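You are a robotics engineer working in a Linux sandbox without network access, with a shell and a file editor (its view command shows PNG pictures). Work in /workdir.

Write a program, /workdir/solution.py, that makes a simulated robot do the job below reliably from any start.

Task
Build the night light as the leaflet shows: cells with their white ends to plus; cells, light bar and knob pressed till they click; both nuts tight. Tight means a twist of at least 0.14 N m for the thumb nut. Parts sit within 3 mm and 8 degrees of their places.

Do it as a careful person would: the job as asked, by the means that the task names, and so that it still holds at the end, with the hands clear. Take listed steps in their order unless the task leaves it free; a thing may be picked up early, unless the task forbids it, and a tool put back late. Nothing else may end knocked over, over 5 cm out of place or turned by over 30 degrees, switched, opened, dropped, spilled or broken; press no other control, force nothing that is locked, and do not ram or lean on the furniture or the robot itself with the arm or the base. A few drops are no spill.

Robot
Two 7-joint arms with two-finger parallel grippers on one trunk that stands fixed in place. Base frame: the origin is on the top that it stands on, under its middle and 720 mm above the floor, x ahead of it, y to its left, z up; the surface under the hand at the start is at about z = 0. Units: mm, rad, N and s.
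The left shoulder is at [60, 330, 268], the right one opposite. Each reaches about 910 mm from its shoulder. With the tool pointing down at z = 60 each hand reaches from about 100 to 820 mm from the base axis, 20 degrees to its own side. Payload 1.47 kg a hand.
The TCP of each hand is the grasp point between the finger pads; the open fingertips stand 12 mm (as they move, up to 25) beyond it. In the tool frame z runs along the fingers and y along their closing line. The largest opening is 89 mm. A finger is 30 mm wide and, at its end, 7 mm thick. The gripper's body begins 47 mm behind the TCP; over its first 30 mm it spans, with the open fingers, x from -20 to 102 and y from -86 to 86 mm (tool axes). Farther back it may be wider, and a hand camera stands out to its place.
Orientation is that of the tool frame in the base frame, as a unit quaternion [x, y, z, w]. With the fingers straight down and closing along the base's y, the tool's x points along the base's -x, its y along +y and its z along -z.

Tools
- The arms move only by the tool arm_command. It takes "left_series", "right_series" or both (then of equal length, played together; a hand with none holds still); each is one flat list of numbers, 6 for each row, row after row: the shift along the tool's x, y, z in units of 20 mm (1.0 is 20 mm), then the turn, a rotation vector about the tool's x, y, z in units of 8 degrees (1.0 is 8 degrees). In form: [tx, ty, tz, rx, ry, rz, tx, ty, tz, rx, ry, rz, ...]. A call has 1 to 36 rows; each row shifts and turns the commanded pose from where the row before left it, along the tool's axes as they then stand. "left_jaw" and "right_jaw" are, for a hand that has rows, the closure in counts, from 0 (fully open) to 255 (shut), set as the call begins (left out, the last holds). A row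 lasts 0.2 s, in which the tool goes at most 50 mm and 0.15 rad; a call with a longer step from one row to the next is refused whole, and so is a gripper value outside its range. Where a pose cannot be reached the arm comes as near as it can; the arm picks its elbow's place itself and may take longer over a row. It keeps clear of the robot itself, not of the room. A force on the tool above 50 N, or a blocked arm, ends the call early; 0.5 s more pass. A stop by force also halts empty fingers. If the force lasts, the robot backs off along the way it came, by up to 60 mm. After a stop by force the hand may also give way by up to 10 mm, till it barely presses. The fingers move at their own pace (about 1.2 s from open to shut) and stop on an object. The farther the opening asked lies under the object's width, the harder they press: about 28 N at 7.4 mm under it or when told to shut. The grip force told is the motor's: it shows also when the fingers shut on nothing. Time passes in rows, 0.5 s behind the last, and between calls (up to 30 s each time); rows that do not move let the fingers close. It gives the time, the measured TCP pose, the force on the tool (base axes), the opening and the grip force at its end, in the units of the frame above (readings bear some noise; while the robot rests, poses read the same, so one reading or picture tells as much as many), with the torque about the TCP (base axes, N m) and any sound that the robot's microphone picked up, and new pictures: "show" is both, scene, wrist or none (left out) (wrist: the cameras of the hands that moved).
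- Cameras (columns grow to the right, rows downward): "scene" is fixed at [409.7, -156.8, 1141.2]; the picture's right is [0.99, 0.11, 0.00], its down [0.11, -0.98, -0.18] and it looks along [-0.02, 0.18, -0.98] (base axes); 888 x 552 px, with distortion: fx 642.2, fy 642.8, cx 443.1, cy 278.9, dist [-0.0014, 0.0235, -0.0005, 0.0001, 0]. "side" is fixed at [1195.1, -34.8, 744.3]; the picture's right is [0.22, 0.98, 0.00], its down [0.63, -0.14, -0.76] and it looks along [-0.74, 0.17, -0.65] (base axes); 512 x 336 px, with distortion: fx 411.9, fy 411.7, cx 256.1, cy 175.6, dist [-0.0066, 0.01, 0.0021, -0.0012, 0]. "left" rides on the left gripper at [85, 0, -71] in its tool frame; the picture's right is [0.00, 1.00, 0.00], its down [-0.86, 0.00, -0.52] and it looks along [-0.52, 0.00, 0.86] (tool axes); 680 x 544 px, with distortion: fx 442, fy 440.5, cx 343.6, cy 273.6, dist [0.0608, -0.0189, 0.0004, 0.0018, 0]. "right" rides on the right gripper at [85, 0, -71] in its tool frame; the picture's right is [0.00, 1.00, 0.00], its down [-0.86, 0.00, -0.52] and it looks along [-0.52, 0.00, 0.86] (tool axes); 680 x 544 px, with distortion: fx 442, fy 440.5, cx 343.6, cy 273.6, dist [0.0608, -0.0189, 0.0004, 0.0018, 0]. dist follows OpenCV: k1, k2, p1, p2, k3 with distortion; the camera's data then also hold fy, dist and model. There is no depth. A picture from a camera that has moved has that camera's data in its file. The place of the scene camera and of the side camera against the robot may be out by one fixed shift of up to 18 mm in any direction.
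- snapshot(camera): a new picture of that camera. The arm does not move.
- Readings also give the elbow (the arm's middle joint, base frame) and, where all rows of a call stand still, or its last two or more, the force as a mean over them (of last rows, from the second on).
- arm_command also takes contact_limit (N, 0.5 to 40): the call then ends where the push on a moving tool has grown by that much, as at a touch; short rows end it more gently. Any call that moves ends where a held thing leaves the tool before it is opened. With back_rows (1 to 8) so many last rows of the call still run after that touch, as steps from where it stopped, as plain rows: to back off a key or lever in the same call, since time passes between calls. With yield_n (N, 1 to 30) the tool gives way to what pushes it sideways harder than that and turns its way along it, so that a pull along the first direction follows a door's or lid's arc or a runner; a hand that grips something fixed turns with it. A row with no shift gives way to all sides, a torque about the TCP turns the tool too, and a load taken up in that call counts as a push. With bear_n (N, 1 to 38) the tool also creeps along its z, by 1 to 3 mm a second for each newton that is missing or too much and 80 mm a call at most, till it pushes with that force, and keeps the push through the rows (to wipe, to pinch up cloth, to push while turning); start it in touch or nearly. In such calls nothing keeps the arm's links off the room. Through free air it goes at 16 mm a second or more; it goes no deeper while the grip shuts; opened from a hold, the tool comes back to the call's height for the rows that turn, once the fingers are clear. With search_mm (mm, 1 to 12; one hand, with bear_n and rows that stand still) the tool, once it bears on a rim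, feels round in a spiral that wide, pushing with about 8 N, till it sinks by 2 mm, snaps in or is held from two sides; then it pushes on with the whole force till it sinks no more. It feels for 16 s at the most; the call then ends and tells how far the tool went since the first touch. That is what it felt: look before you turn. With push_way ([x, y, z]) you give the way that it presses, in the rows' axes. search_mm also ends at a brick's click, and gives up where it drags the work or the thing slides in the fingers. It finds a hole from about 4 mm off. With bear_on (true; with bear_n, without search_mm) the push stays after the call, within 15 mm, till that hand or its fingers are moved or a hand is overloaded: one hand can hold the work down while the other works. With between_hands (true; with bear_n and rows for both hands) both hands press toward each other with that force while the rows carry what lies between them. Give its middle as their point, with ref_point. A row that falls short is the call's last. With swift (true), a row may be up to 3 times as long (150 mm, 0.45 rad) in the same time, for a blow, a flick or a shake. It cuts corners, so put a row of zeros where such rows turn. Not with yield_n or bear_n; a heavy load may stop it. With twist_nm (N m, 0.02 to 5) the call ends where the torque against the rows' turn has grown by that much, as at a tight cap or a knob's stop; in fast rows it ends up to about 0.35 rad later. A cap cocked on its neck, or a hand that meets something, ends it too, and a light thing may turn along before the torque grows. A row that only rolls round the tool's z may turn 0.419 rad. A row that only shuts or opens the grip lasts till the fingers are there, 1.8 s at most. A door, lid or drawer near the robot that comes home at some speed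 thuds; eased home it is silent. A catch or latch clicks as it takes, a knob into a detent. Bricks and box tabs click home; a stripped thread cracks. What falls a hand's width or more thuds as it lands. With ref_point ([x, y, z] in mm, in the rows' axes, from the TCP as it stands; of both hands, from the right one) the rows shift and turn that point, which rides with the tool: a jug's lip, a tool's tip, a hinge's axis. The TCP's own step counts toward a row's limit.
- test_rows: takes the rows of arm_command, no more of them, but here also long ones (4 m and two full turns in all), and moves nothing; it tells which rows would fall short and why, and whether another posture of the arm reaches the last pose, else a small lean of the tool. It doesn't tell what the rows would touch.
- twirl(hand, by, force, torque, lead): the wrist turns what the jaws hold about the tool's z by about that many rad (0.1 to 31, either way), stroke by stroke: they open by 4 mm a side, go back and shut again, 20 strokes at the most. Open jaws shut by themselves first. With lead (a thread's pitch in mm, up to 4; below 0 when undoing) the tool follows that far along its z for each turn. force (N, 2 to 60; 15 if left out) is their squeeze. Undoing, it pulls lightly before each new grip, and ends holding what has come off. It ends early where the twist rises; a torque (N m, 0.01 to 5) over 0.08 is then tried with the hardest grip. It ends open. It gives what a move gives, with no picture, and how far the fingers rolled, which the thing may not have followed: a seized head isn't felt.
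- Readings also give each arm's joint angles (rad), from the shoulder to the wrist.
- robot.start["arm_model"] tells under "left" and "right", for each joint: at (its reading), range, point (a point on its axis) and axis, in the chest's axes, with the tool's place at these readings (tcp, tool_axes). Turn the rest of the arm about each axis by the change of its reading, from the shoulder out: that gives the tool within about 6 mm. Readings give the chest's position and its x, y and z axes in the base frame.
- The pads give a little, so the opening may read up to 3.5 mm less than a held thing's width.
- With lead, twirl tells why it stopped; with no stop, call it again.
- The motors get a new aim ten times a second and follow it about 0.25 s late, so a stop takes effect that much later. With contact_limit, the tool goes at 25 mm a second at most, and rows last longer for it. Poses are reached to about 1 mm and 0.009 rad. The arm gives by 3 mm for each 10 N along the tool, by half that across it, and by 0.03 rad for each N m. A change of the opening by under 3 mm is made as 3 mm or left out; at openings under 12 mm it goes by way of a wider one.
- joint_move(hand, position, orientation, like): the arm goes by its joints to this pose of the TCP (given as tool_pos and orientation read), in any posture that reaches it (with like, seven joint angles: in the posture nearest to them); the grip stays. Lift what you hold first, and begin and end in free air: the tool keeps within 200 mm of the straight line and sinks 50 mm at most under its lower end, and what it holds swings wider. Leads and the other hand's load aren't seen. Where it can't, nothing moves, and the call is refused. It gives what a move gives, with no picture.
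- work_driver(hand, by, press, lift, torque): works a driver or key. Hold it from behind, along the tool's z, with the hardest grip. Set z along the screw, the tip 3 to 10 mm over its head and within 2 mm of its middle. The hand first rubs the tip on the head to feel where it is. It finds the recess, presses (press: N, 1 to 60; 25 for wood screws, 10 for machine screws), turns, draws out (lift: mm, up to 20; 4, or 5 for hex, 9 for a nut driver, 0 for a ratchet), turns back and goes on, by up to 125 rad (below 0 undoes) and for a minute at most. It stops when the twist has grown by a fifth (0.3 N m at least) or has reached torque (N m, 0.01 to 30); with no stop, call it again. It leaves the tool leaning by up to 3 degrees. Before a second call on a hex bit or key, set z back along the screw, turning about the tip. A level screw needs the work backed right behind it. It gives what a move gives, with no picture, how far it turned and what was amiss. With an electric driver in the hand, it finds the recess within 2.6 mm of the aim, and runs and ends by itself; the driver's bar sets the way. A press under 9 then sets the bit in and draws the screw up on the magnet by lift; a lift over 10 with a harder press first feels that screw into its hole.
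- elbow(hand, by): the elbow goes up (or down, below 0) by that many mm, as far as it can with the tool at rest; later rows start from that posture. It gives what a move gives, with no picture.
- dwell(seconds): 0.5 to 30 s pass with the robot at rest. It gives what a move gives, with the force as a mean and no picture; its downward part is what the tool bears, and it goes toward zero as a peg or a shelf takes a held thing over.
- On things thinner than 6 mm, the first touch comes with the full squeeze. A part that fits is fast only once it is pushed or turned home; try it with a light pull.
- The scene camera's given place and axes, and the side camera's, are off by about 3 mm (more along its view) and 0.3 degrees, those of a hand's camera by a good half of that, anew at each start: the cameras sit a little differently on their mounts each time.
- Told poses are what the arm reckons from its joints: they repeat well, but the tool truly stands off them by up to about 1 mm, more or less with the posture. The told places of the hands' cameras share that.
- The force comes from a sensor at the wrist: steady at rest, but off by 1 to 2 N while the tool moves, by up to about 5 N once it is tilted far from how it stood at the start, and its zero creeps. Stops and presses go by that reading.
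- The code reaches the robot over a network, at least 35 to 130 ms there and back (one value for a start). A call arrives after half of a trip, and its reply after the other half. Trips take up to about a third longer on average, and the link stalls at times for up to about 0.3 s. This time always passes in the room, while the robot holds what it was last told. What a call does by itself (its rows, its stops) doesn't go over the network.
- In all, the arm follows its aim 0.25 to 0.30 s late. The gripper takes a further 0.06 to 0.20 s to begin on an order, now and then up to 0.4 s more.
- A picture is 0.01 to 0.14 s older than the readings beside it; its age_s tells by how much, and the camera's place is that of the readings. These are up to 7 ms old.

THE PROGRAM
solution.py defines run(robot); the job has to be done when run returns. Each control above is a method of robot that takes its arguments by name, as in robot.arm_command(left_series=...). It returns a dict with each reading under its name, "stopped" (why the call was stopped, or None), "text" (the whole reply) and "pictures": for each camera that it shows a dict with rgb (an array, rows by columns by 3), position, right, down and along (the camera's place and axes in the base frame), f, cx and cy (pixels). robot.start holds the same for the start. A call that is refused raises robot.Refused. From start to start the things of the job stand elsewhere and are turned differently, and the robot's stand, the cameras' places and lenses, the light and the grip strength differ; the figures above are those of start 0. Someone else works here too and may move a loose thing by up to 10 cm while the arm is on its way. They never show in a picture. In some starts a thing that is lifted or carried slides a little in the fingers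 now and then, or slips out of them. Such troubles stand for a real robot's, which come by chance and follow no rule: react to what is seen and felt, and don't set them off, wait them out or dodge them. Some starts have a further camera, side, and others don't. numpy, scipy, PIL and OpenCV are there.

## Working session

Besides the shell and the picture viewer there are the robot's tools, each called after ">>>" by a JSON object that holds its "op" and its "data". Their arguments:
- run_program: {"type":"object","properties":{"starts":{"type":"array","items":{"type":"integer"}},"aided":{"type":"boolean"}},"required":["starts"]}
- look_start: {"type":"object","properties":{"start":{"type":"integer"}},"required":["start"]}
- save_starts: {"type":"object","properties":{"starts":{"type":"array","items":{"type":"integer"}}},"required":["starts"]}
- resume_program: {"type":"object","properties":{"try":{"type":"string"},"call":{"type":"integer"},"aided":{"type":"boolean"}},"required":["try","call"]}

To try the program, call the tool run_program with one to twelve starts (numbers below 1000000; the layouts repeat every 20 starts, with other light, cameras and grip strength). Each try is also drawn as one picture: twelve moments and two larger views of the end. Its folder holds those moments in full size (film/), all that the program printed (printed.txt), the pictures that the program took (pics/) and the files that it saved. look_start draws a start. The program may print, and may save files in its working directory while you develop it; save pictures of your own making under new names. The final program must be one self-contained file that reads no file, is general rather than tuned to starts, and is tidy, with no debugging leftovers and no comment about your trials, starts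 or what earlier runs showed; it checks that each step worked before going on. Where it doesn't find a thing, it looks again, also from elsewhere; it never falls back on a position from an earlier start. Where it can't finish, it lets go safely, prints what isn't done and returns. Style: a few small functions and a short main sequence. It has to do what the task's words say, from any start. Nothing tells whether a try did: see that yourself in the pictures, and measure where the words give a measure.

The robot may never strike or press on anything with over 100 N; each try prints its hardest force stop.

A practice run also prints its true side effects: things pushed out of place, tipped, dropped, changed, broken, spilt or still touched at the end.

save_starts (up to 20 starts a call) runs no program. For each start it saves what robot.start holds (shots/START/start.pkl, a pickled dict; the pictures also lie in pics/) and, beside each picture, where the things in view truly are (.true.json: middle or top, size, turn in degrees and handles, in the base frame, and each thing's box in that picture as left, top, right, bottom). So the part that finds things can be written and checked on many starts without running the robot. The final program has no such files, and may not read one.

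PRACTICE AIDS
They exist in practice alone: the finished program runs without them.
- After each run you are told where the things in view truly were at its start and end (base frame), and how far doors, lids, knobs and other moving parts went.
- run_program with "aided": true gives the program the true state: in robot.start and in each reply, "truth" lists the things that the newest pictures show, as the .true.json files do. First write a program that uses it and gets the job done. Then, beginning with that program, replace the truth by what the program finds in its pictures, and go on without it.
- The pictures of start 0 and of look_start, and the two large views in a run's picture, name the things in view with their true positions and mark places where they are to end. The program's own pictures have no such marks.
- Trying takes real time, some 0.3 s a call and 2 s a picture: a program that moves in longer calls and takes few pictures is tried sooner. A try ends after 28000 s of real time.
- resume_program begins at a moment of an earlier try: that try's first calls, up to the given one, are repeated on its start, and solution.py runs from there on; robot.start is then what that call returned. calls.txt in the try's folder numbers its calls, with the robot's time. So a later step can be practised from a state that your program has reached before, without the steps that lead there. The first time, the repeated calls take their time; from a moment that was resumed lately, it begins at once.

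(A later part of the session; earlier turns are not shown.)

```bash
cd /workdir; cat src/d_arm.py src/e_bench.py
```

```text
# -------------------------------------------------------------------------------------------------------------- arms

CAMERA = pose((85, 0, -70.5), (0, -0.5433, 0)) @ pose(turn=(0, 0, pi / 2))
JOINT_GIVE = 1e-3 / np.array([1500, 1500, 1000, 1000, 1000, 800, 800])
TOOL_GIVE = np.diag([0.15, 0.15, 0.3])
ROW_UNITS = np.repeat([20, np.radians(8)], 3)
STILL = np.zeros(6)
LINK_RADIUS = 55


class Trouble(Exception):
    """A step did not work out."""


class Arm:
    """An arm with its gripper and camera. aim is the pose that it was last told; grasp, the held part's in the tool."""

    def __init__(self, robot, side):
        self.robot, self.side, self.inward = robot, side, 1 if side == "right" else -1
        self.model = {key: np.array(value, float) for key, value in robot.start["arm_model"][side].items()}
        self.chest = pose(robot.start["chest position"])
        self.shoulder = apply(self.chest, self.model["point"][0])
        self.flange = pose(self.model["tcp"], Rotation.from_matrix(self.model["tool_axes"].T).as_rotvec())
        self.camera, self.clicks, self.zero = CAMERA, 0, np.zeros(3)
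        self.held = self.grasp = self.taken_at = None
        self.read(robot.start)
        self.aim, self.parking = self.tool, downward((260, -470 * self.inward, 420), -0.6 * self.inward)
        self.parked_joints = self.solve(self.parking, self.rough_joints(self.parking, 1.2))
        self.parked_links = self.links(self.parked_joints)

    def chain(self, joints):
        """The joints' points and axes, and the tool's frame, at these angles."""
        frame, points, axes = self.chest, [], []
        for point, axis, angle in zip(self.model["point"], self.model["axis"], joints - self.model["at"]):
            points.append(apply(frame, point))
            axes.append(frame[:3, :3] @ axis)
            frame = frame @ pose(point, axis * angle) @ pose(-point)
        return np.array(points), np.array(axes), frame @ self.flange

    def rough_joints(self, goal, swing):
        """Joint angles that roughly point the arm at the goal, with the shoulder swung inward by so much."""
        offset = goal[:3, 3] - 250 * goal[:3, 2] - self.shoulder
        bearing = np.arctan2(offset[1], offset[0])
        return np.array([self.inward * bearing + swing, 0.2, -swing, 2, 0, 1, self.inward * (bearing - yaw_of(goal))])

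    def solve(self, goal, like):
        """The joint angles that reach the goal, like the given ones and with the same first angle, or None."""
        joints = like.copy()
        for _ in range(25):
            points, axes, tool = self.chain(joints)
            error = np.r_[(goal - tool)[:3, 3] / 300, turn_of(goal @ inv(tool))]
            if norm(error) < 1e-3:
                joints[6] = (joints[6] + pi) % (2 * pi) - pi
                low, high = self.model["range"].T
                return joints if (joints > low + 0.12).all() and (joints < high - 0.12).all() and joints[3] > 0.7 else None
            rates = np.hstack([np.cross(axes, tool[:3, 3] - points) / 300, axes])[1:]
            step = np.linalg.solve(rates @ rates.T + 1e-3 * np.eye(6), rates @ error)
            joints[1:] += step / max(1, norm(step) / 0.7)
        return None

    def links(self, joints):
        """The middles of balls of LINK_RADIUS that cover the arm from the shoulder to the wrist."""
        points, axes, _ = self.chain(joints)
        shoulder, elbow, wrist = points[[1, 3, 5]]
        housing = shoulder + 70 * self.inward * axes[1]
        return np.vstack([np.linspace(housing, points[2], 5), np.linspace(elbow, wrist, 6),
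                          *(points[n] + np.outer((-45, 45), axes[n]) for n in (3, 5))])

    def hand(self, tool, gap=None):
        """The gripper, and what it holds, with the tool at this frame."""
        held = [Thing(self.held.kind, tool @ self.grasp)] if self.held else []
        return [Thing(hand_kind(round(self.gap if gap is None else gap)), tool), *held]

    def read(self, reply):
        """Takes in a reply, and tells whether the call was stopped."""
        turn = Rotation.from_quat(reply[self.side + "_orientation"]).as_rotvec()
        self.reply, self.tool = reply, pose(reply[self.side + "_tool_pos"], turn)
        self.joints, self.force, self.moment, self.gap = (
            np.array(reply[self.side + key]) for key in ("_joint angles", "_ft_force", "_moment", "_finger_gap"))
        self.gap, self.clicks = float(self.gap), self.clicks + reply["text"].count("snap")
        if reply["stopped"]:
            self.aim = self.tool
        if self.held and "left the tool" in str(reply["stopped"]):
            lost, self.held = self.held, None
            lost.frame = raised(self.tool @ self.grasp, (self.taken_at - self.tool)[2, 3])
            raise Trouble(f"the {lost.kind.name} slipped out of the fingers")
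        return bool(reply["stopped"])

    def send(self, rows, gap=None, **options):
        """Plays rows of shifts in mm and turns in rad."""
        if gap is not None:
            options[self.side + "_jaw"] = round(255 * (1 - min(gap / OPEN, 1)))
        series = (np.array(rows) / ROW_UNITS).ravel().tolist()
        return any(self.read(self.robot.arm_command(**{self.side + "_series": series[n:n + 216]}, **options))
                   for n in range(0, len(series), 216))

    def move(self, goal, step=10, **options):
        """Moves the tool straight to the goal, so many mm a row, and tells whether it was stopped."""
        change, self.aim = inv(self.aim) @ goal, goal
        count = int(max(norm(change[:3, 3]) / step, norm(turn_of(change)) / 0.1)) + 1
        shift, turn = change[:3, 3] / count, turn_of(change) / count
        return self.send([np.r_[apply(pose(turn=-n * turn), shift), turn] for n in range(count)] + [STILL], **options)

    def swing(self, joints, goal):
        """Goes by the joints to the goal in that posture, or else straight if it is near. Tells whether it was stopped."""
        place, orientation = goal[:3, 3].tolist(), Rotation.from_matrix(goal[:3, :3]).as_quat().tolist()
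        try:
            reply = self.robot.joint_move(hand=self.side, position=place, orientation=orientation, like=joints.tolist())
        except self.robot.Refused:
            if abs(joints - self.joints).max() > 0.6:
                raise Trouble("the arm found no way")
            return self.move(goal)
        self.aim = goal
        return self.read(reply)

    def look(self):
        self.send([STILL], show="wrist")
        picture = self.reply["pictures"][self.side]
        axes = np.column_stack([picture[key] for key in ("right", "down", "along")]) @ CAMERA[:3, :3].T
        self.tool = pose(self.tool[:3, 3], Rotation.from_matrix(axes).as_rotvec())
        return View(picture, self.tool @ self.camera, self.hand(self.tool))

    def grip(self, gap):
        self.send([STILL], gap)

    def reach(self, goal):
        """Moves to a goal close by through free air, and takes out what the arm lags behind."""
        self.move(goal)
        for _ in range(3):
            miss = (goal - self.tool)[:3, 3]
            if norm(miss) > 4:
                raise Trouble("the arm fell short")
            if norm(miss[:2]) > 0.45:
                self.move(moved(self.aim, 0.7 * miss))
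        self.zero = self.force

    def touch(self, shift):
        """Moves slowly by the shift, and tells whether the tool met something."""
        return self.move(moved(self.aim, shift), 2, contact_limit=4)

    def push(self, force):
        """Bears straight down with this force, allowing for how the arm gives."""
        points, axes, tool = self.chain(self.joints)
        rates = np.cross(axes, tool[:3, 3] - points)
        give = rates.T * JOINT_GIVE @ rates + tool[:3, :3] @ TOOL_GIVE @ tool[:3, :3].T
        self.move(moved(self.aim, give @ np.clip(self.force - self.zero - (0, 0, force), -10, 40)), 1.5)

    def roll(self, angle, step=0.4, **options):
        """Turns the tool about its own axis, and tells whether it was stopped."""
        count, self.aim = int(abs(angle) / step) + 1, self.aim @ pose(turn=(0, 0, angle))
        return self.send([(0, 0, 0, 0, 0, angle / count)] * count, **options)

    def calibrate(self, views):
        """Corrects the camera's place on the hand from where the open fingers show in these views."""
        tools = [view.hand[0].frame for view in views]
        for view, tool in zip(views, tools):
            view.frame, view.hand = CAMERA, []
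        fingers, _ = fit(OPEN_FINGERS, np.eye(4), stiffness((3, 3, 3), (1e-5,) * 3), views, [], (5, 4, 3, 2, 1, 0.6))
        self.camera = moved(CAMERA, -fingers[:3, 3])
        for view, tool in zip(views, tools):
            view.frame, view.hand = tool @ self.camera, self.hand(tool)


# ------------------------------------------------------------------------------------------------------------- bench

SURVEY_TURNS = (0, 0.5, -0.5)
SURVEY_SPOTS = [(230, 130, 430), (520, 150, 380)]


class Bench:
    """The two arms, the things known to be on the table, and the parts among them that are built onto the base."""

    def __init__(self, robot):
        self.arms = [Arm(robot, "right"), Arm(robot, "left")]
        self.things, self.built = [Thing(TABLE), Thing(STAND), Thing(BERTH), Thing(UNSEEN)], []
        self.out, self.board, self.base = self.arms[1], None, None
        self.setbacks, self.dice = 0, np.random.default_rng(0)

    def whim(self):
        """A random cost that grows with the setbacks, so that what failed is not tried the same way again."""
        return self.dice.random() * min(self.setbacks, 3)

    def others(self, *things):
        """The things on the table but these."""
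        return [thing for thing in self.things if thing not in (*things, *(arm.held for arm in self.arms))]

    def loose(self, kind):
        return [thing for thing in self.others(*self.built) if thing.kind is kind]

    def room(self, parts, limit, *ignored):
        """How far the parts are from the things on the table, up to the limit."""
        for part, thing in product(parts, self.others(*ignored)):
            limit = part.room_to(thing, limit)
        return limit

    def partner(self, arm):
        return self.arms[arm is self.arms[0]]

    def link_room(self, arm, joints, other_links=None):
        """How far the arm's links are from the tall things and from the other arm's, which is parked if not told."""
        tall = [apply(thing.frame, thing.kind.surface) for thing in self.things if thing.kind in (STAND, LEAFLET, UNSEEN)]
        links, other_links = arm.links(joints), self.partner(arm).parked_links if other_links is None else other_links
        return min(cdist(links, np.vstack(tall)).min(), cdist(links, other_links).min() - LINK_RADIUS) - LINK_RADIUS

    def posture(self, arm, tool):
        """Joint angles that reach the tool frame with the links clear, or None."""
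        best, most = None, 8
        for swing in (0, 0.3, 0.6, 0.9, 1.2, -0.3, -0.6):
            joints = arm.solve(tool, arm.rough_joints(tool, swing))
            room = -1 if joints is None else self.link_room(arm, joints)
            if room > most:
                best, most = joints, room
            if most > 35 or (best is None and joints is None and swing > 0):
                break
        return best

    def strain(self, arm, tool, lift=90):
        """The cost of reaching the tool frame: for a stretched or folded elbow, a wound-up wrist and near obstacles."""
        joints = self.posture(arm, tool)
        if joints is None or arm.solve(raised(tool, lift), joints) is None:
            return np.inf
        cramped = max(0, 35 - self.link_room(arm, joints))
        return 5 * max(0, 1.5 - joints[3]) + 10 * max(0, joints[3] - 2.8) + abs(joints[6]) / 5 + cramped / 6

    def rooms(self, arm, joints):
        """How far the hand and the links are from everything in this posture, with the other arm where it is now."""
        hand, other = arm.hand(arm.chain(joints)[2]), self.partner(arm)
        limit = min(part.room_to(thing, 15) for part, thing in product(hand, other.hand(other.tool)))
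        return np.array([self.room(hand, limit), self.link_room(arm, joints, other.links(other.joints))])

    def is_clear(self, arm, start, end, margins):
        way = np.linspace(start, end, int(abs(end - start).max() / 0.06) + 3)[1:-1]
        return all((self.rooms(arm, joints) >= margins).all() for joints in way)

    def route(self, arm, goal):
        """Postures that lead to the goal clear of everything: up, across and down."""
        ends = [arm.joints, arm.parked_joints if goal is arm.parking else self.posture(arm, goal)]
        if ends[1] is None:
            raise Trouble("a pose is out of reach")
        rooms = np.minimum(*(self.rooms(arm, end) for end in ends))
        floor = 100 if norm((goal - arm.tool)[:2, 3]) > 80 else 0
        lifts = [np.maximum((0, 40, 90, 160, 240, 330), floor - frame[2, 3]) for frame in (arm.tool, goal)]
        stops = [[arm.solve(raised(frame, lift), joints) if lift else joints for lift in heights]
                 for frame, joints, heights in zip((arm.tool, goal), ends, lifts)]
        for wanted, (up, down) in product((15, 6), sorted(product(range(6), repeat=2), key=sum)):
            route, margins = [ends[0], stops[0][up], stops[1][down], ends[1]], np.minimum(rooms, wanted) - 2
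            if all(joints is not None for joints in route) and all(
                    self.is_clear(arm, route[n], route[n + 1], margins) for n in (1, 0, 2)):
                return route
        raise Trouble("no clear way was found")

    def follow(self, arm, goal):
        route = self.route(arm, goal)
        steps = [joints for start, end in zip(route, route[1:]) if start is not end
                 for joints in np.linspace(start, end, int(abs(end - start)[:6].max() / 0.8) + 2)[1:]]
        for joints in steps:
            if arm.swing(joints, goal if joints is steps[-1] else arm.chain(joints)[2]):
                raise Trouble("the arm was stopped on its way")

    def park(self):
        if self.out:
            self.follow(self.out, self.out.parking)
        self.out = None

    def travel(self, arm, goal):
        """Takes the tool to the goal, with the other arm out of the way."""
        if self.out is not arm:
            self.park()
        self.out = arm
        self.follow(arm, goal)

    def look_from(self, arm, tool):
        self.travel(arm, tool)
        if arm.gap < OPEN - 1:
            arm.grip(OPEN)
        return arm.look()

    def survey(self, turn=0.0):
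        """Views of the whole table from high up, by the cameras of the empty hands."""
        views = []
        for arm in (arm for arm in self.arms if not arm.held):
            own = []
            for x, y, z in SURVEY_SPOTS:
                tool = downward((x + 40 * abs(turn), -y * arm.inward, z), turn * arm.inward, 0.54)
                own.append(self.look_from(arm, tool))
            if arm.camera is CAMERA:
                arm.calibrate(own)
            views += own
        return views

    def take_stock(self):
        """Finds the board, the leaflet and all parts, and looks closer at the parts that are in doubt."""
        for arm in self.arms:
            arm.move(raised(arm.tool, max(0, 380 - arm.tool[2, 3])), 30)
        views, supports, fixtures = [], {}, self.things[:-1]
        for turn in SURVEY_TURNS:
            views += self.survey(turn)
            self.board, support = search(BOARD, views, fixtures)[0]
            if support > LIKELY - 0.1:
                break
        else:
            raise Trouble("the board was not found")
        align(views, self.board, fixtures)
        self.things = [*fixtures, self.board]
        for kind in (LEAFLET, BASE, *PARTS):
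            thing, supports[thing] = search(kind, views, self.things)[0]
            self.things.append(thing)
        self.base = self.loose(BASE)[0]
        for thing, support in supports.items():
            if thing.kind is BASE or (thing.kind in PARTS and support < SURE):
                self.locate(thing)

    def build_in(self, thing):
        """Notes that the part is in its place. With the cover on, the base hides what is under it."""
        self.built.append(thing)
        if thing.kind is COVER:
            self.things, self.built, self.base.kind = self.others(*self.built), [], COVERED_BASE

    def viewpoint(self, thing, earlier):
        """The best arm and tool frame for a close look at the thing, from another side than the earlier views."""
        options = []
        for arm, extra, tilt, yaw in product(self.arms, (0, 70, 150), (0, -0.3, 0.3), np.arange(12) * pi / 6):
            distance = 150 + thing.kind.radius + extra
            tool = downward(thing.middle, yaw, tilt) @ pose(-apply(CAMERA, (0, 0, distance)))
            alike = max([0, *(abs(view.frame[:3, 0] @ tool[:3, 1] + 0.1) for view in earlier)])
            cost = extra / 70 + 2 * abs(tilt) + 6 * alike + 2 * (arm is not self.out) + norm(turn_of(inv(arm.tool) @ tool)) / 3
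            cost += self.whim()
            options += [] if arm.held else [(cost, arm, tool)]
        best = (99, None, None)
        for cost, arm, tool in sorted(options, key=first):
            if cost < best[0] and self.room(arm.hand(tool, OPEN), 20) >= 20:
                eye, points = apply(tool, CAMERA[:3, 3]), apply(thing.frame, thing.kind.surface[::7])
                hidden = np.any([other.kind.crossed(other.local(eye), other.local(points), -1)
                                 for other in self.others(thing, self.base, *self.built)], 0)
                best = min(best, (cost + 6 * hidden.mean() + self.strain(arm, tool, 50) / 2, arm, tool), key=first)
        if best[1] is None:
            raise Trouble(f"the {thing.kind.name} cannot be looked at")
        return best[1:]

    def look_at(self, thing, views):
        return [*views, self.look_from(*self.viewpoint(thing, views))]

    def on_base(self, thing):
        return (abs(self.base.local(thing.middle)[:2]) < BASE.half[:2]).all() and thing.kind in PARTS

    def shift(self, thing, frame):
        """Notes that the thing is at this frame. All that is on the base goes along with it."""
        change = frame @ inv(thing.frame)
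        for part in [thing, *filter(self.on_base, self.others() if thing is self.base else ())]:
            part.frame = change @ part.frame

    def refit(self, thing, views, guesses=(), reaches=(5, 3, 1.5, 0.8)):
        """Measures the thing anew, and tells whether the views show it."""
        if thing in (self.board, self.base):
            self.shift(thing, pose((*thing.frame[:2, 3], thing.kind.level), (0, 0, yaw_of(thing.frame))))
        found, support = settle(thing.kind, [thing.frame, *guesses], views, self.others(thing), reaches)
        if thing.kind is KNOB and hole_vote(found, views) < 0:
            found, support = settle(KNOB, [found.frame @ KNOB_FLIP], views, self.others(thing), reaches)
        if thing.kind in SMALL:
            found.frame = levelled(found.frame, thing.kind.middle, 0 if thing.kind is CELL else 2)
        if support > LIKELY:
            self.shift(thing, found.frame)
        return support > LIKELY

    def rest_guesses(self, thing):
        """Other ways in which a part may lie on its spot, at its height or on what is under it."""
        floor, flips = floor_under(thing.middle, [self.board]), BOTH_WAYS[:1 + (thing.kind is CELL)]
        rests = [pose((0, 0, floor), (0, 0, yaw_of(thing.frame))) @ flip @ rest for rest in thing.kind.rests for flip in flips]
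        return [moved(rest, (thing.middle - apply(rest, thing.kind.middle)) * (1, 1, kept))
                for rest in rests for kept in (1, 0) if thing is not self.base]

    def measure(self, thing):
        """Looks at the thing and its neighbours from two sides or more; returns the views, and whether they show it."""
        views = self.look_at(thing, self.look_at(thing, []))
        for other in self.others(thing, *self.built):
            if other.kind in (BOARD, self.base.kind, BAR, CELL, KNOB) and other.room_to(thing, 30) < 30:
                self.refit(other, views)
        seen = self.refit(thing, views, self.rest_guesses(thing))
        if seen and thing.kind in (KNOB, NUT) and lean_of(thing.frame) > 0.25:
            views = self.look_at(thing, self.look_at(thing, views))
            seen = self.refit(thing, views, self.rest_guesses(thing))
        return views, seen

    def locate(self, thing):
        """Measures the thing; where it is not seen, searches for it nearby and then all over the table."""
        views, seen = self.measure(thing)
        if not seen and self.on_base(thing):
            self.locate(self.base)
            views, seen = self.measure(thing)
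        for turn in () if seen else (None, *SURVEY_TURNS[::-1]):
            views, tried = views if turn is None else self.survey(turn), []
            others = self.others(thing, *(self.built if thing is self.base else ()))
            for found, support in search(thing.kind, views, others):
                if support > LIKELY - 0.1 and all(norm(found.middle - place) > 15 for place in tried):
                    tried.append(found.middle)
                    self.shift(thing, found.frame)
                    if self.measure(thing)[1]:
                        return
        if not seen:
            raise Trouble(f"the {thing.kind.name} was not found")
```

```bash
cd /workdir; cat src/f_steps.py
```

```text
# ---------------------------------------------------------------------------------------------------------- handling

def grips(width, height, beyond, offsets=(0,), tilts=(0,), rolls=(0,), yaws=(0, pi)):
    """Grips across a part, as cost, width and tool frame; the fingertips go so far beyond a point at that height."""
    return [(abs(offset) / 15 + 4 * abs(tilt) + 3 * abs(roll), width,
             downward((0, 0, height), yaw, tilt) @ pose(turn=(roll, 0, 0))
             @ pose((offset, 0, beyond + 0.27 * width * abs(roll) - tip_reach(width))))
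            for yaw, offset, tilt, roll in product(yaws, offsets, tilts, rolls)]


def either_way(*values):
    return [0, *values, *-np.array(values)]


def righting_grips(width, height):
    """Grips on a round part from any side, costed by how far from upright the hand can set it down."""
    return [(abs(offset) / 15 + 15 * max(0, tilt - 1.15, -0.7 - tilt), *grips(width, height, 4, [offset], [tilt])[0][1:])
            for offset, tilt in product(either_way(4, 8), np.arange(-2.8, 3.3, 0.2))]


def face_grips(height):
    """Grips on a panel from above, with the fingertips at that height or, at a cost, higher up."""
    return [(extra / 5, *grip[1:]) for extra in (0, 10, 18) for grip in grips(4, height + extra, 0)]


def corner_grips(kind):
    """Grips on a panel's faces, at its outermost corner in any direction."""
    frames = [pose(turn=(0, angle, 0)) for angle in np.arange(12) * pi / 6]
    corners = [kind.surface[(kind.surface @ frame[:3, 2]).argmax()] * (1, 0, 1) for frame in frames]
    return [(3, 4, pose(corner) @ frame @ grip) for corner, frame in zip(corners, frames) for _, _, grip in grips(4, 0, 18)]


# turns leave a part the same; grips serve to build it in, spare grips only to move it to a free spot;
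# entry is how far above its seat it may first meet something, and slack how far above the seat it rests unpressed.
Handling = namedtuple("Handling", "turns grips spare entry slack")
ROUND = [pose(turn=(0, 0, angle)) for angle in np.arange(24) * pi / 12]
ROLLED = [pose((0, 0, 6.9), (angle, 0, 0)) @ pose((0, 0, -6.9)) for angle in either_way(0.15)]
TAB_GRIPS = [(4 * lift, TAB, face @ pose(turn=(pi / 2, 0, 0)) @ downward((0, -9, lift - 2 + tip_reach(TAB)), yaw))
             for lift, face, yaw in product((0.5, 1.2, 1.9), BOTH_WAYS, (pi / 2, -pi / 2))]
HANDLING = {
    CELL: Handling(ROLLED, grips(13.8, 6.9, 3.5, either_way(6, 12), either_way(0.15, 0.3)),
                   grips(13.8, 6.9, 3.5, either_way(18, 26), either_way(0.3)) + grips(13.8, 6.9, -0.5, either_way(8), (0.4, -0.4))
                   + grips(49, 6.9, 3.5, either_way(4, 9), either_way(0.25, 0.5), yaws=(pi / 2, -pi / 2)), 13, 8.5),
    BAR: Handling(BOTH_WAYS, grips(35.8, 9.9, 4.3, either_way(15, 30), either_way(0.15), either_way(0.2, 0.4)),
                  grips(35.8, 9.9, 4.3, either_way(50), either_way(0.15), either_way(0.2, 0.4)), 8, 6),
    COVER: Handling([np.eye(4)], grips(59, 26, 10, either_way(15)), grips(59, 30, 5, either_way(35)), 49, 2),
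    NUT: Handling(ROUND, grips(22, 9.5, 4.5, either_way(4, 8), yaws=[0]), righting_grips(22, 9.5), 11, 7),
    KNOB: Handling(ROUND, grips(21, 9, 4, either_way(4, 8), yaws=[0]), righting_grips(21, 8), 11, 5),
    **{kind: Handling([np.eye(4)], face_grips(height), TAB_GRIPS + corner_grips(kind), 13, 2.5)
       for kind, height in zip(PANELS, (18, 55, 88))},
}
MEETING_SPOTS = [(480, 0, 170), (540, -60, 220), (440, -80, 300)]
Plan = namedtuple("Plan", "cost arm width gap grip take_turn put_turn", defaults=[None] * 6)


def rate_tool(bench, tool, gaps, thing):
    """The cost of closing the fingers with the tool at this frame, for leaning and for being near other things."""
    lean, room = pi - lean_of(tool), 4 * (lean_of(tool) > pi - 1)
    for gap, back in zip((*gaps, gaps[0]), (0, 0, 20)):
        room = room > 0.3 and bench.room([Thing(hand_kind(round(gap)), tool @ pose((0, 0, -back)))], room, thing)
    return (4 - room) ** 2 / 3 + 3 * lean + 10 * max(0, lean - 0.3) if room > 0.3 else np.inf


def cheapest(bench, tools, gaps, thing):
    """For each arm, the cost and the index of the cheapest among these tool frames."""
    best = {arm: (np.inf, 0) for arm in bench.arms}
    rated = [(rate_tool(bench, tool, gaps, thing) + bench.whim(), n) for n, tool in enumerate(tools)]
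    for (cost, n), arm in product(sorted(rated), best):
        if cost < best[arm][0]:
            best[arm] = min(best[arm], (cost + bench.strain(arm, tools[n]), n))
    return best


def plan_grip(bench, thing, target=None):
    """The best way to take the thing and put it at the target; with no target, to take it only."""
    handling, best = HANDLING[thing.kind], Plan(np.inf)
    options = [(cost + extra, width, width + play, grip) for play, extra in ((13, 0), (7, 1.5))
               for cost, width, grip in handling.grips + handling.spare * (target is None)]
    for cost, width, gap, grip in sorted(options, key=first):
        if cost > best.cost:
            break
        takes = cheapest(bench, [thing.frame @ turn @ grip for turn in handling.turns], (gap, width), thing)
        puts = dict.fromkeys(takes, (0, 0))
        if target is not None and cost + min(takes.values())[0] < best.cost:
            tools = [raised(target, handling.slack) @ turn @ grip for turn in handling.turns]
            puts = cheapest(bench, tools, (width + 8, width), thing)
        for arm in bench.arms:
            total = cost + takes[arm][0] + puts[arm][0] + 0.7 * (arm is not bench.out)
            if total < best.cost:
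                best = Plan(total, arm, width, gap, grip, handling.turns[takes[arm][1]], handling.turns[puts[arm][1]])
    return best


def take(bench, thing, plan):
    """Closes the fingers on the thing, from close by and after a last look at it."""
    arm, name = plan.arm, thing.kind.name
    belief = stiffness((3, 3, 0.5), (0.01, 0.01, 0.03), arm.tool if thing.kind in PANELS else np.eye(4))
    thing.frame, support = fit(thing.kind, thing.frame, belief, [arm.look()], bench.others(thing))
    if support < LIKELY:
        raise Trouble(f"the {name} is not where it was")
    goal = thing.frame @ plan.take_turn @ plan.grip
    arm.reach(goal @ pose((0, 0, -26 if thing.kind in (COVER, *PANELS) else -16)))
    if arm.touch(goal[:3, 2] * (inv(arm.tool) @ goal)[2, 3]):
        arm.move(raised(arm.aim, 0.7))
    deep_enough = (inv(arm.tool) @ goal)[2, 3] < 2.5
    if deep_enough:
        arm.grip(0)
    if not deep_enough or not -4 < arm.gap - plan.width < 2:
        arm.grip(plan.gap)
        arm.move(goal @ pose((0, 0, -45)))
        raise Trouble(f"the {name} was not caught")
    in_hand = inv(arm.tool) @ thing.frame @ plan.take_turn
    arm.held, arm.taken_at = thing, arm.aim
    arm.grasp = moved(in_hand, (0, -apply(in_hand, thing.kind.middle)[1], 0))


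def pick(bench, thing, plan):
    """Takes the thing and lifts it."""
    arm = plan.arm
    arm.grip(plan.gap)
    bench.travel(arm, thing.frame @ plan.take_turn @ plan.grip @ pose((0, 0, -45)))
    take(bench, thing, plan)
    arm.move(raised(arm.aim, 20), 4)
    arm.move(raised(arm.aim, 30))


def free_spot(bench, arm):
    """A tool frame that has the held part on a free spot of the board, as upright as the hand can turn it."""
    held, spots = Thing(arm.held.kind, arm.grasp), apply(bench.board.frame, grid(np.arange(-250, 251, 25), np.arange(-110, 111, 22), [0]))
    tilt = min(np.arange(-0.4, 0.86, 0.05), key=lambda tilt: lean_of(downward((0, 0, 0), 0, tilt) @ held.frame))
    for spot in sorted(spots, key=lambda spot: norm(spot - (440, 0, 0)) + norm(spot - arm.tool[:3, 3]) / 2):
        if bench.room([Thing(CLEARING, pose(spot))], 4) < 4:
            continue
        tools = [downward((0, 0, 0), yaw, tilt) for yaw in np.arange(12) * pi / 6]
        for tool in sorted(tools, key=lambda tool: norm(turn_of(inv(arm.tool) @ tool))):
            lowest = min(apply(part.frame, part.kind.surface)[:, 2].min() for part in arm.hand(tool))
            tool = moved(tool, (*(spot - apply(tool, held.middle))[:2], BOARD_TOP - lowest))
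            if bench.room(arm.hand(raised(tool, 8), arm.gap + 10), 7) >= 7 and bench.strain(arm, tool) < 3:
                return tool
    raise Trouble("there is no free spot")


def release(arm):
    """Opens the fingers a little and draws them back."""
    arm.held.frame, arm.held = arm.tool @ arm.grasp, None
    arm.grip(max(arm.gap + 10, 14))
    arm.move(arm.aim @ pose((0, 0, -55)))


def set_down(bench, arm, tool):
    """Lowers the held part till it rests, with the tool near this frame, and lets go."""
    bench.travel(arm, raised(tool, 35))
    arm.reach(raised(tool, 18))
    arm.touch((0, 0, -22))
    release(arm)


def plan_handover(bench, giver, target):
    """The best tool frame for holding a fallen panel out, and the grip for the hand that takes it to the target."""
    taker, options = bench.partner(giver), []
    for place, yaw, turn, (_, _, grip) in product(MEETING_SPOTS, either_way(0.5), BOTH_WAYS, HANDLING[giver.held.kind].grips[:2]):
        frame = pose(place, (0, 0, yaw + pi * (giver.inward < 0))) @ pose(turn=(-pi / 4, 0, 0)) @ turn
        giving, taking = frame @ inv(giver.grasp), frame @ grip
        cost = bench.strain(giver, giving) + bench.strain(taker, taking) + bench.strain(taker, target @ grip)
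        cost += abs(yaw) + bench.whim() - bench.room(giver.hand(giving) + taker.hand(taking), 25)
        options += [(cost, giving, grip)] if giving[2, 2] < 0 else []
    return min(options, key=first)[1:]


def hand_over(bench, giver, target):
    """Passes a fallen panel, held by the ends of its tab, to the other hand, which takes it by its faces."""
    panel, taker = giver.held, bench.partner(giver)
    giving, grip = plan_handover(bench, giver, target)
    bench.travel(giver, giving)
    panel.frame = giver.tool @ giver.grasp
    try:
        taker.grip(20)
        bench.follow(taker, panel.frame @ grip @ pose((0, 0, -45)))
        take(bench, panel, Plan(0, taker, 4, 20, grip, np.eye(4)))
        taker.taken_at, bench.out = target @ grip, taker
        release(giver)
    finally:
        idle = bench.partner(bench.out)
        bench.follow(idle, idle.parking)


def refit_held(arm, view, grasp):
    """Measures how the part sits in the fingers, which took it with this grasp."""
    kind, tool = view.hand.pop().kind, view.hand[0].frame
    along, pitch = (0.15, 0.004) if kind in (NUT, KNOB, *PANELS) else (3, 0.03)
    belief = stiffness((along, 0.4, 2), (0.1 if kind is BAR else 0.005, pitch, 0.004), tool)
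    frame, support = fit(kind, tool @ grasp, belief, [view], [], (4, 2.5, 1.5, 0.8))
    if support > LIKELY - 0.1:
        arm.grasp = inv(tool) @ frame
    view.hand.append(Thing(kind, tool @ arm.grasp))
    return support


def tap_rim(arm, tool):
    """Taps the held panel on the rim beside its slot, which shows how far it has slid in the fingers."""
    arm.reach(raised(tool, 16))
    if arm.touch((0, 0, -22)):
        arm.grasp = pose((0, 0, (arm.tool - tool)[2, 3])) @ arm.grasp
    arm.move(raised(arm.tool, 8), 4)


def put(bench, arm, anchor, seat):
    """Lowers the held part into its seat, which is given in the anchor's frame, and leaves it gripped."""
    kind, handling, grasp = arm.held.kind, HANDLING[arm.held.kind], arm.grasp

    def goal(height, side=0):
        return raised(anchor.frame @ seat @ pose((0, side, 0)) @ inv(arm.grasp), height)

    def aside():
        options = [goal(handling.entry + 30) @ pose((0, side, 0)) for side in (-45, 45)]
        return max(options, key=lambda tool: (bench.posture(arm, tool) is not None, bench.room(arm.hand(tool), 20),
                                              anchor.local(tool[:3, 3])[1]))

    bench.travel(arm, aside())
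    views = [arm.look()]
    refit_held(arm, views[0], grasp)
    if not bench.refit(anchor, views, reaches=(8, 5, 3, 1.5, 0.8)):
        raise Trouble(f"the {anchor.kind.name} is not where it was")
    for offset in [(0, 0), (1, 0), (-1, 0), (0, 1), (0, -1), (2, 0), (-2, 0)]:
        bench.travel(arm, goal(handling.entry + 14))
        views = [views[0], arm.look()]
        refit_held(arm, views[1], grasp)
        bench.refit(anchor, views, reaches=(3, 1.5, 0.8))
        if kind in PANELS:
            tap_rim(arm, goal(SLOT_DEPTH, 6))
        arm.reach(goal(handling.entry + 5) @ pose((*offset, 0)))
        for _ in range(3):
            arm.touch((0, 0, (goal(-3) - arm.tool)[2, 3]))
            if (arm.tool - goal(0))[2, 3] < handling.slack:
                return
            arm.push(4)
        arm.move(raised(arm.aim, handling.entry + 8), 4)
    raise Trouble(f"the {kind.name} does not go in")


def top_of(thing):
    return apply(thing.frame, thing.kind.surface)[:, 2].max()


def come_over(bench, thing, gaps, height):
    """Brings the handiest arm over the thing; returns it, and the tool frame with the fingertips at that height."""
    place = (*thing.middle[:2], height + tip_reach(gaps[1]))
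    tools = [downward(place, yaw_of(bench.base.frame) + n * pi / 2) for n in range(4)]
    best = cheapest(bench, tools, gaps, thing)
    arm = min(best, key=lambda arm: best[arm][0] + 0.7 * (arm is not bench.out))
    if best[arm][0] == np.inf:
        raise Trouble(f"the {thing.kind.name} is out of reach")
    above = raised(tools[best[arm][1]], top_of(thing) - height + 5)
    arm.grip(gaps[0])
    bench.travel(arm, raised(above, 30))
    arm.reach(above)
    return arm, tools[best[arm][1]]


def drag(bench, panel):
    """Slides a fallen panel under the fingertips to where they can get at its tab."""
    arm, tool = come_over(bench, panel, (0, 0), panel.middle[2] + 2)

    def frees_tab(shift):
        way = [Thing(part.kind, moved(part.frame, shift * share + (0, 0, 3)))
               for share in (0.25, 0.5, 0.75, 1) for part in (panel, *arm.hand(tool))]
        hands = [Thing(hand_kind(TAB + 13), way[-2].frame @ grip) for _, _, grip in TAB_GRIPS[:4]]
        return bench.room(way, 1, panel) >= 1 and any(bench.room([hand], 7, panel) >= 7 for hand in hands)

    steps = np.arange(-120, 121, 15)
    shift = next(filter(frees_tab, sorted(grid(steps, steps, [0]), key=lambda shift: norm(shift) + 20 * bench.whim())), None)
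    if shift is not None and arm.touch((0, 0, (tool - arm.tool)[2, 3] - 5)):
        arm.push(8)
        arm.move(moved(arm.aim, shift), 4)
        arm.push(0)
        panel.frame = moved(panel.frame, shift)
    arm.move(raised(arm.aim, 45))
    return shift is not None


def press(bench, thing):
    """Presses the part with shut fingers till it clicks."""
    arm, _ = come_over(bench, thing, (0, 0), top_of(thing))
    clicks = arm.clicks
    touched = arm.touch((0, 0, -10))
    for force in range(5, 45 * touched, 5):
        arm.push(force)
        if arm.clicks > clicks and force >= 20:
            break
    arm.push(5)
    arm.push(0)
    arm.move(raised(arm.aim, 45))
    return touched


def turn_nut(arm):
    """One stroke on a gripped nut, bearing on it to hold the base still. Tells whether the nut is tight."""
    arm.push(10)
    tight = arm.roll(4, 0.12, twist_nm=0.06)
    if tight:
        for force in (10, 18, 22):
            arm.push(force)
        tight = arm.roll(0.8, 0.02, twist_nm=0.2)
    arm.push(0)
    return tight


def tighten(bench, nut):
    """Screws the nut down stroke by stroke, and tells whether it came tight."""
    arm, tool = come_over(bench, nut, (32, 22), bench.base.frame[2, 3] + 54)
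    tight, strokes = False, 0 if arm.touch((0, 0, (tool - arm.tool)[2, 3])) else 16
    while strokes and not tight:
        arm.roll(-2 - arm.inward * arm.joints[6])
        arm.reach(moved(arm.aim, (tool - arm.aim)[:3, 3]))
        arm.grip(0)
        strokes = (strokes - 1) * (abs(arm.gap - 21.5) < 2)
        tight = strokes and turn_nut(arm)
        arm.grip(32)
    arm.move(raised(arm.tool, 45))
    return tight


# --------------------------------------------------------------------------------------------------------------- job

STEPS = [
    (CELL, (29.5, 18, 14.1)), (CELL, (-29.5, 18, 14.1)), (BAR, (0, 18, 23)), (COVER, (0, 18, 10)),
    (NUT, (-84, 18, 48)), (NUT, (84, 18, 48)), (KNOB, (0, -30, 13)),
    *[(kind, (0, y, 40)) for kind, y in zip(PANELS, (3, 18, 33))],
]
FASTEN = {CELL: press, BAR: press, KNOB: press, NUT: tighten}


def height_in_seat(thing, target):
    """How far the part stands above its seat; infinite where it is not in the seat's mouth, or the wrong way round."""
    miss = thing.middle - apply(target, thing.kind.middle)
    askew = min(norm(turn_of(inv(target @ turn) @ thing.frame)) for turn in HANDLING[thing.kind].turns)
    return miss[2] if norm(miss[:2]) < 2.8 and askew < 0.25 and -3 < miss[2] < HANDLING[thing.kind].slack else np.inf


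def move_aside(bench, thing):
    """Takes the part to a free spot, or first the loose part that keeps the fingers from it."""
    near = [part for kind in (CELL, BAR, KNOB, NUT, COVER) for part in bench.loose(kind) if part.room_to(thing, 25) < 25]
    for part in dict.fromkeys([thing, *sorted(near, key=lambda part: part.room_to(thing, 25))]):
        plan = plan_grip(bench, part)
        if plan.arm:
            pick(bench, part, plan)
            return set_down(bench, plan.arm, free_spot(bench, plan.arm))
        if part.kind in PANELS and abs(part.frame[2, 1]) > 0.8 and drag(bench, part):
            return None
    raise Trouble(f"no grip was found for the {thing.kind.name}")


def bring(bench, thing, seat):
    """Puts the part in its seat; where it is awkward to grip as that needs, it is only moved aside."""
    target = bench.base.frame @ seat
    plan = plan_grip(bench, thing, target)
    if plan.cost > (20 if thing.kind in PANELS else 5):
        spare = plan_grip(bench, thing)
        if spare.width == TAB:
            plan = spare
        elif plan.cost >= spare.cost + 5:
            return move_aside(bench, thing)
    pick(bench, thing, plan)
    if plan.width == TAB:
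        hand_over(bench, plan.arm, target)
    put(bench, bench.out, bench.base, seat @ plan.put_turn)
    bench.out.grasp = bench.out.grasp @ inv(plan.put_turn)
    return release(bench.out)


def let_go(bench):
    """Puts a part that is still in the fingers back in its stand or where it was taken, or else down where it is."""
    arm = bench.out
    try:
        if arm and arm.held and arm.held.kind in PANELS and arm.grasp[2, 2] < -0.95:
            put(bench, arm, bench.board, pose((*STAND_PLACES[PANELS.index(arm.held.kind)], 22 - SLOT_DEPTH)))
            release(arm)
        elif arm and arm.held:
            set_down(bench, arm, arm.taken_at)
    except Trouble:
        if arm.held:
            arm.touch((0, 0, -arm.tool[2, 3]))
            release(arm)


def install(bench, kind, seat):
    """Brings a part of this kind to its seat and fastens it, till a look shows it there."""
    thing, fastened, bench.setbacks = max(bench.loose(kind), key=lambda thing: thing.middle[2]), False, 0
    for attempt in range(14):
        try:
            if attempt and fastened is None:
                bench.locate(bench.base)
            bench.locate(thing)
            height = height_in_seat(thing, bench.base.frame @ seat)
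            if height < 2.5 and (fastened or kind not in FASTEN):
                return bench.build_in(thing)
            if height < np.inf and kind in FASTEN:
                fastened = FASTEN[kind](bench, thing)
            else:
                fastened = False
                bring(bench, thing, seat)
        except Trouble as trouble:
            print(trouble)
            let_go(bench)
            fastened, bench.setbacks = None, bench.setbacks + 1
            if bench.setbacks > 5:
                break
    raise Trouble(f"the {kind.name} could not be put in its place")


def run(robot):
    bench, to_do = Bench(robot), list(STEPS)
    try:
        bench.take_stock()
        for kind, place in STEPS:
            install(bench, kind, pose(place))
            to_do.pop(0)
    except (Trouble, robot.Refused) as trouble:
        print(f"{trouble}; not done:", ", ".join(kind.name for kind, _ in to_do))
        let_go(bench)
    try:
        bench.park()
    except Trouble as trouble:
        print(trouble)
```

```bash
cd /workdir; cat dev/dbg.py dev/x_dropB.py; cat lg.sh pr.sh; ls dev
```

```text
# ---- debugging appendix (not part of the final program)
import time as _time, traceback as _tb, pickle as _pk
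_LOG = open("log.txt", "w", buffering=1)
_S = dict(calls=0, clock=0.0, truth={}, views=[], t0=_time.time())
_NAMES = {'board': 'board', 'leaflet': 'leaflet', 'base': 'light base', 'light bar': 'bar', 'thumb nut': 'nut'}
def _f(a, n=1): return '[' + ' '.join(f'{x:.{n}f}' for x in np.ravel(a)) + ']'
def _log(*a): print(f"#{_S['calls']} {_S['clock']:.0f}s", *a, file=_LOG)
def _fr(kind, F): return f"{_f(apply(F, kind.middle))} yaw {np.degrees(np.arctan2(-F[0,1], F[1,1])):.1f} lean {np.degrees(lean_of(F)):.1f}"
def _vs(kind, F):
    c = [t for t in _S['truth'].get(_NAMES.get(kind.name, kind.name), [])]
    if not c: return ''
    t = min(c, key=lambda t: norm(t['centre'] - apply(F, kind.middle)))
    return f" | d {_f(apply(F, kind.middle) - t['centre'])} yaw {t['yaw']:.0f} tilt {t['tilt']}"
class _Robot:
    def __init__(s, robot): s.r = robot; s.start = robot.start; s.note(robot.start)
    def note(s, r):
        _S['clock'] = r.get('clock', _S['clock'])
        for k in ('board', 'leaflet', 'light base', 'cover', 'bar', 'nut', 'cell', 'knob', 'forest panel', 'mountain panel', 'sun panel'):
            c = [t for t in r.get('truth', []) if k in t['name'].replace('night light kit', 'kit')]
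            if c: _S['truth'][k] = c
    def __getattr__(s, name):
        def call(**k):
            _S['calls'] += 1
            try: r = getattr(s.r, name)(**k)
            except s.r.Refused as e:
                _log('REFUSED', name, e); raise
            s.note(r)
            x = ' | '.join(l for l in r['text'].split('\n') if l and not l.startswith(('left_', 'right_', 'chest', 'clock', 'left joints', 'right joints', 'picture')))
            if x and (r['stopped'] or 'heard' in x or 'reach' in x): _log('    >>', x[:200])
            return r
        return s.r.Refused if name == 'Refused' else call
def _wrap(owner, name, after):
    g = globals(); f = g[name] if owner is None else getattr(owner, name)
    def w(*a, **k):
        t = _time.process_time(); r = f(*a, **k); m = after(r, *a, **k)
        dt = _time.process_time() - t
        if m: _log(m + (f' ({dt:.0f} cpu)' if dt > 3 else ''))
        return r
    if owner is None: g[name] = w
    else: setattr(owner, name, w)
def _st(a): return f"{a.side[0]} {_f(a.tool[:3,3])} gap {a.gap} F {_f(a.force - a.zero)} Mz {a.moment[2]}"
_wrap(None, 'search', lambda r, kind, views, others: f"search {kind.name} {r[0][1]:.2f} {_fr(kind, r[0][0].frame)}{_vs(kind, r[0][0].frame)}")
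_settle = settle
def settle(kind, guesses, views, others, reaches):
    r = _settle(kind, guesses, views, others, reaches); _S['support'] = r[1]; _S['found'] = r[0].frame; return r
_wrap(Bench, 'refit', lambda r, b, t, views, *a, **k: f"  refit {t.kind.name} n{len(views)} {_S['support']:.2f} {_fr(t.kind, _S['found'])}{_vs(t.kind, _S['found'])}")
_fit = fit
def fit(*a, **k):
    r = _fit(*a, **k); _S['fit'] = r; return r
_wrap(None, 'refit_held', lambda r, a, v, g: f"  held {r:.2f} in tool {_f(apply(a.grasp, a.held.kind.middle))} turn {_f(np.degrees(turn_of(a.grasp @ inv(_S['held0']))))} {_fr(a.held.kind, v.hand[1].frame)}{_vs(a.held.kind, v.hand[1].frame)}")
_wrap(None, 'plan_grip', lambda r, b, t, *a: f"plan {t.kind.name} {'direct' if a else 'detour'} {r.cost:.1f} " + (f"{r.arm.side} gap {r.gap:.0f} grip {_f(r.grip[:3,3])} z {_f(r.grip[:3,2],2)} tool z {_f((t.frame @ r.take_turn @ r.grip)[:3,2],2)}" if r.arm else ''))
_wrap(None, 'release', lambda r, a: "released")
_wrap(None, 'height_in_seat', lambda r, t, T: f"seat? {t.kind.name} {r:.1f} miss {_f(t.middle - apply(T, t.kind.middle))}")
def _picked(r, b, t, p):
    a = p.arm; _S['held0'] = a.grasp; return f"picked {t.kind.name} last look {_S['fit'][1]:.2f} {_fr(t.kind, t.frame)} in tool {_f(apply(a.grasp, t.kind.middle))} gap {a.gap} F {_f(a.force - a.zero)}"
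_wrap(None, 'take', _picked)
_wrap(None, 'tap_rim', lambda r, a, t: f"   tapped {_f(apply(a.grasp, a.held.kind.middle))}")
_wrap(None, 'drag', lambda r, *a: f'dragged {r}')
_wrap(None, 'hand_over', lambda r, *a: 'handed over')
_wrap(Bench, 'follow', lambda r, b, a, g: f"   go {a.side[0]} {_f(g[:3,3],0)} q {_f(a.joints)} links {b.link_room(a, a.joints):.0f}")
_wrap(Arm, 'reach', lambda r, a, g: f"   reach err {_f((a.tool - g)[:3,3])} {_st(a)}")
_wrap(Arm, 'touch', lambda r, a, s: f"   touch {r} {_st(a)}")
_wrap(Arm, 'push', lambda r, a, f: f"   push {f} {_st(a)}")
_wrap(Arm, 'roll', lambda r, a, ang, *x, **k: f"   roll {ang:.2f} {r} yaw {yaw_of(a.tool):.2f} j1 {a.joints[0]:.1f} j7 {a.joints[6]:.2f} links {_S['bench'].link_room(a, a.joints):.0f} {_st(a)}")
_wrap(Arm, 'calibrate', lambda r, a, v: f"calibrate {_f((a.camera - CAMERA)[:3,3], 2)} {_S['fit'][1]:.2f}")
_wrap(None, 'install', lambda r, b, k, *a: f"=== DONE {k.name}")
def _kn(k): return k.name + ('/c' if k is COVERED_BASE else '')
def _looked(v, a):
    _S['views'].append(dict(call=_S['calls'], side=a.side, frame=v.frame, tool=a.tool, gap=a.gap, held=a.held and (_kn(a.held.kind), a.grasp),
        things=[(_kn(t.kind), t.frame) for t in _S['bench'].others()], truth=a.reply.get('truth')))
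    _pk.dump(_S['views'], open('views.pkl', 'wb'))
_wrap(Arm, 'look', _looked)
_wrap(Bench, '__init__', lambda r, b, robot: _S.update(bench=b))
_Ti = Trouble.__init__
def _ti(s, m): _log('!!! TROUBLE', m); _Ti(s, m)
Trouble.__init__ = _ti
_run = run
def run(robot):
    try: _run(_Robot(robot))
    except Exception:
        _log(_tb.format_exc()); print('CRASH', _tb.format_exc()[-300:])
    _log(f'END real {_time.time() - _S["t0"]:.0f} cpu {_time.process_time():.0f}')

# ---- drop drill: lets each part fall once on its way, to exercise the recovery
_put, _dropped = put, set()
def put(bench, arm, anchor, seat):
    thing = arm.held
    if thing in _dropped or thing.kind not in _DROP or anchor is not bench.base: return _put(bench, arm, anchor, seat)
    _dropped.add(thing); rng = np.random.default_rng(int(abs(arm.tool[:3, 3].sum()) * 1000))
    goal = raised(anchor.frame @ seat @ inv(arm.grasp), HANDLING[thing.kind].entry + 30)
    q = bench.posture(arm, goal); f = rng.uniform(0.15, 0.8)
    mid = arm.chain(arm.joints + f * (q - arm.joints))[2]; mid = raised(mid, max(0, max(goal[2, 3], arm.tool[2, 3]) + 10 - mid[2, 3]))
    while bench.room(arm.hand(mid), 12) < 12: mid = raised(mid, 10)
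    bench.travel(arm, mid)
    d = (goal - mid)[:3, 3] * (1, 1, 0); d = inv(mid)[:3, :3] @ d / norm(d) * rng.uniform(4, 14)
    arm.held = None; thing.frame = raised(arm.tool @ arm.grasp, (arm.taken_at - arm.tool)[2, 3])
    arm.send([np.r_[d, 0, 0, 0]] * 3, arm.gap + 8); arm.aim = arm.tool; arm.send([STILL] * 5)
    raise Trouble(f"DRILL dropped {thing.kind.name} at {_f(mid[:3, 3], 0)}")
_DROP = PARTS
STEPS = [STEPS[0], STEPS[2], STEPS[3], (NUT, (84, 18, 52)), *STEPS[6:]]
FASTEN[NUT] = lambda bench, nut: True
_install = install
def install(bench, kind, seat):
    try: _install(bench, kind, seat)
    except Trouble as t:
        print('FAILED', t)
        if kind is COVER: raise
import builtins
def print(*a, **k):
    if k or "FAILED" in a or "CRASH" in a: builtins.print(*a, **k)
#!/bin/bash
# lg.sh RUNPREFIX [grep -v pattern]
for d in /workdir/runs/$1*; do echo "== $d"; grep -Ev "${2:-^$}" $d/log.txt | cut -c1-${3:-220}; done
#!/bin/bash
cat runs/$(printf %03d $1)_*/printed.txt | grep -v '^left\|^right\|^chest' | sed 's/; the commanded pose now.*//; s/ (.* hand): the force on the tool changed by as much as was asked//' | cut -c1-${2:-300}
a1.py
b1.py
base3.pkl
bundle.pkl
c1.py
c2.py
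col.pkl
dbg.py
ed.py
f1.py
f2.py
fake.py
fing.pkl
fk2.py
g1.py
g2.py
g3.py
h1.py
h2.py
h3.py
h4.py
k1.py
k2.py
k3.py
k4.py
k5.py
k6.py
kin.py
meas.py
off.py
p1.py
p2.py
pf.py
r1.py
r2.py
r3.py
r4.py
r5.py
r6.py
r7.py
r8.py
r9.py
smoke.py
surv41.pkl
surv42.pkl
surv45.pkl
surv46.pkl
surv48.pkl
surv50.pkl
surv51.pkl
surv54.pkl
surv55.pkl
surv57.pkl
t1.py
t2.py
t3.py
t4.py
t5.py
t6.py
x1.py
x2.py
x3.py
x4.py
x5.py
x6.py
x7.py
x8.py
x_drop.py
x_dropA.py
x_dropB.py
x_probe.py
xlib.py
xlib2.py
```

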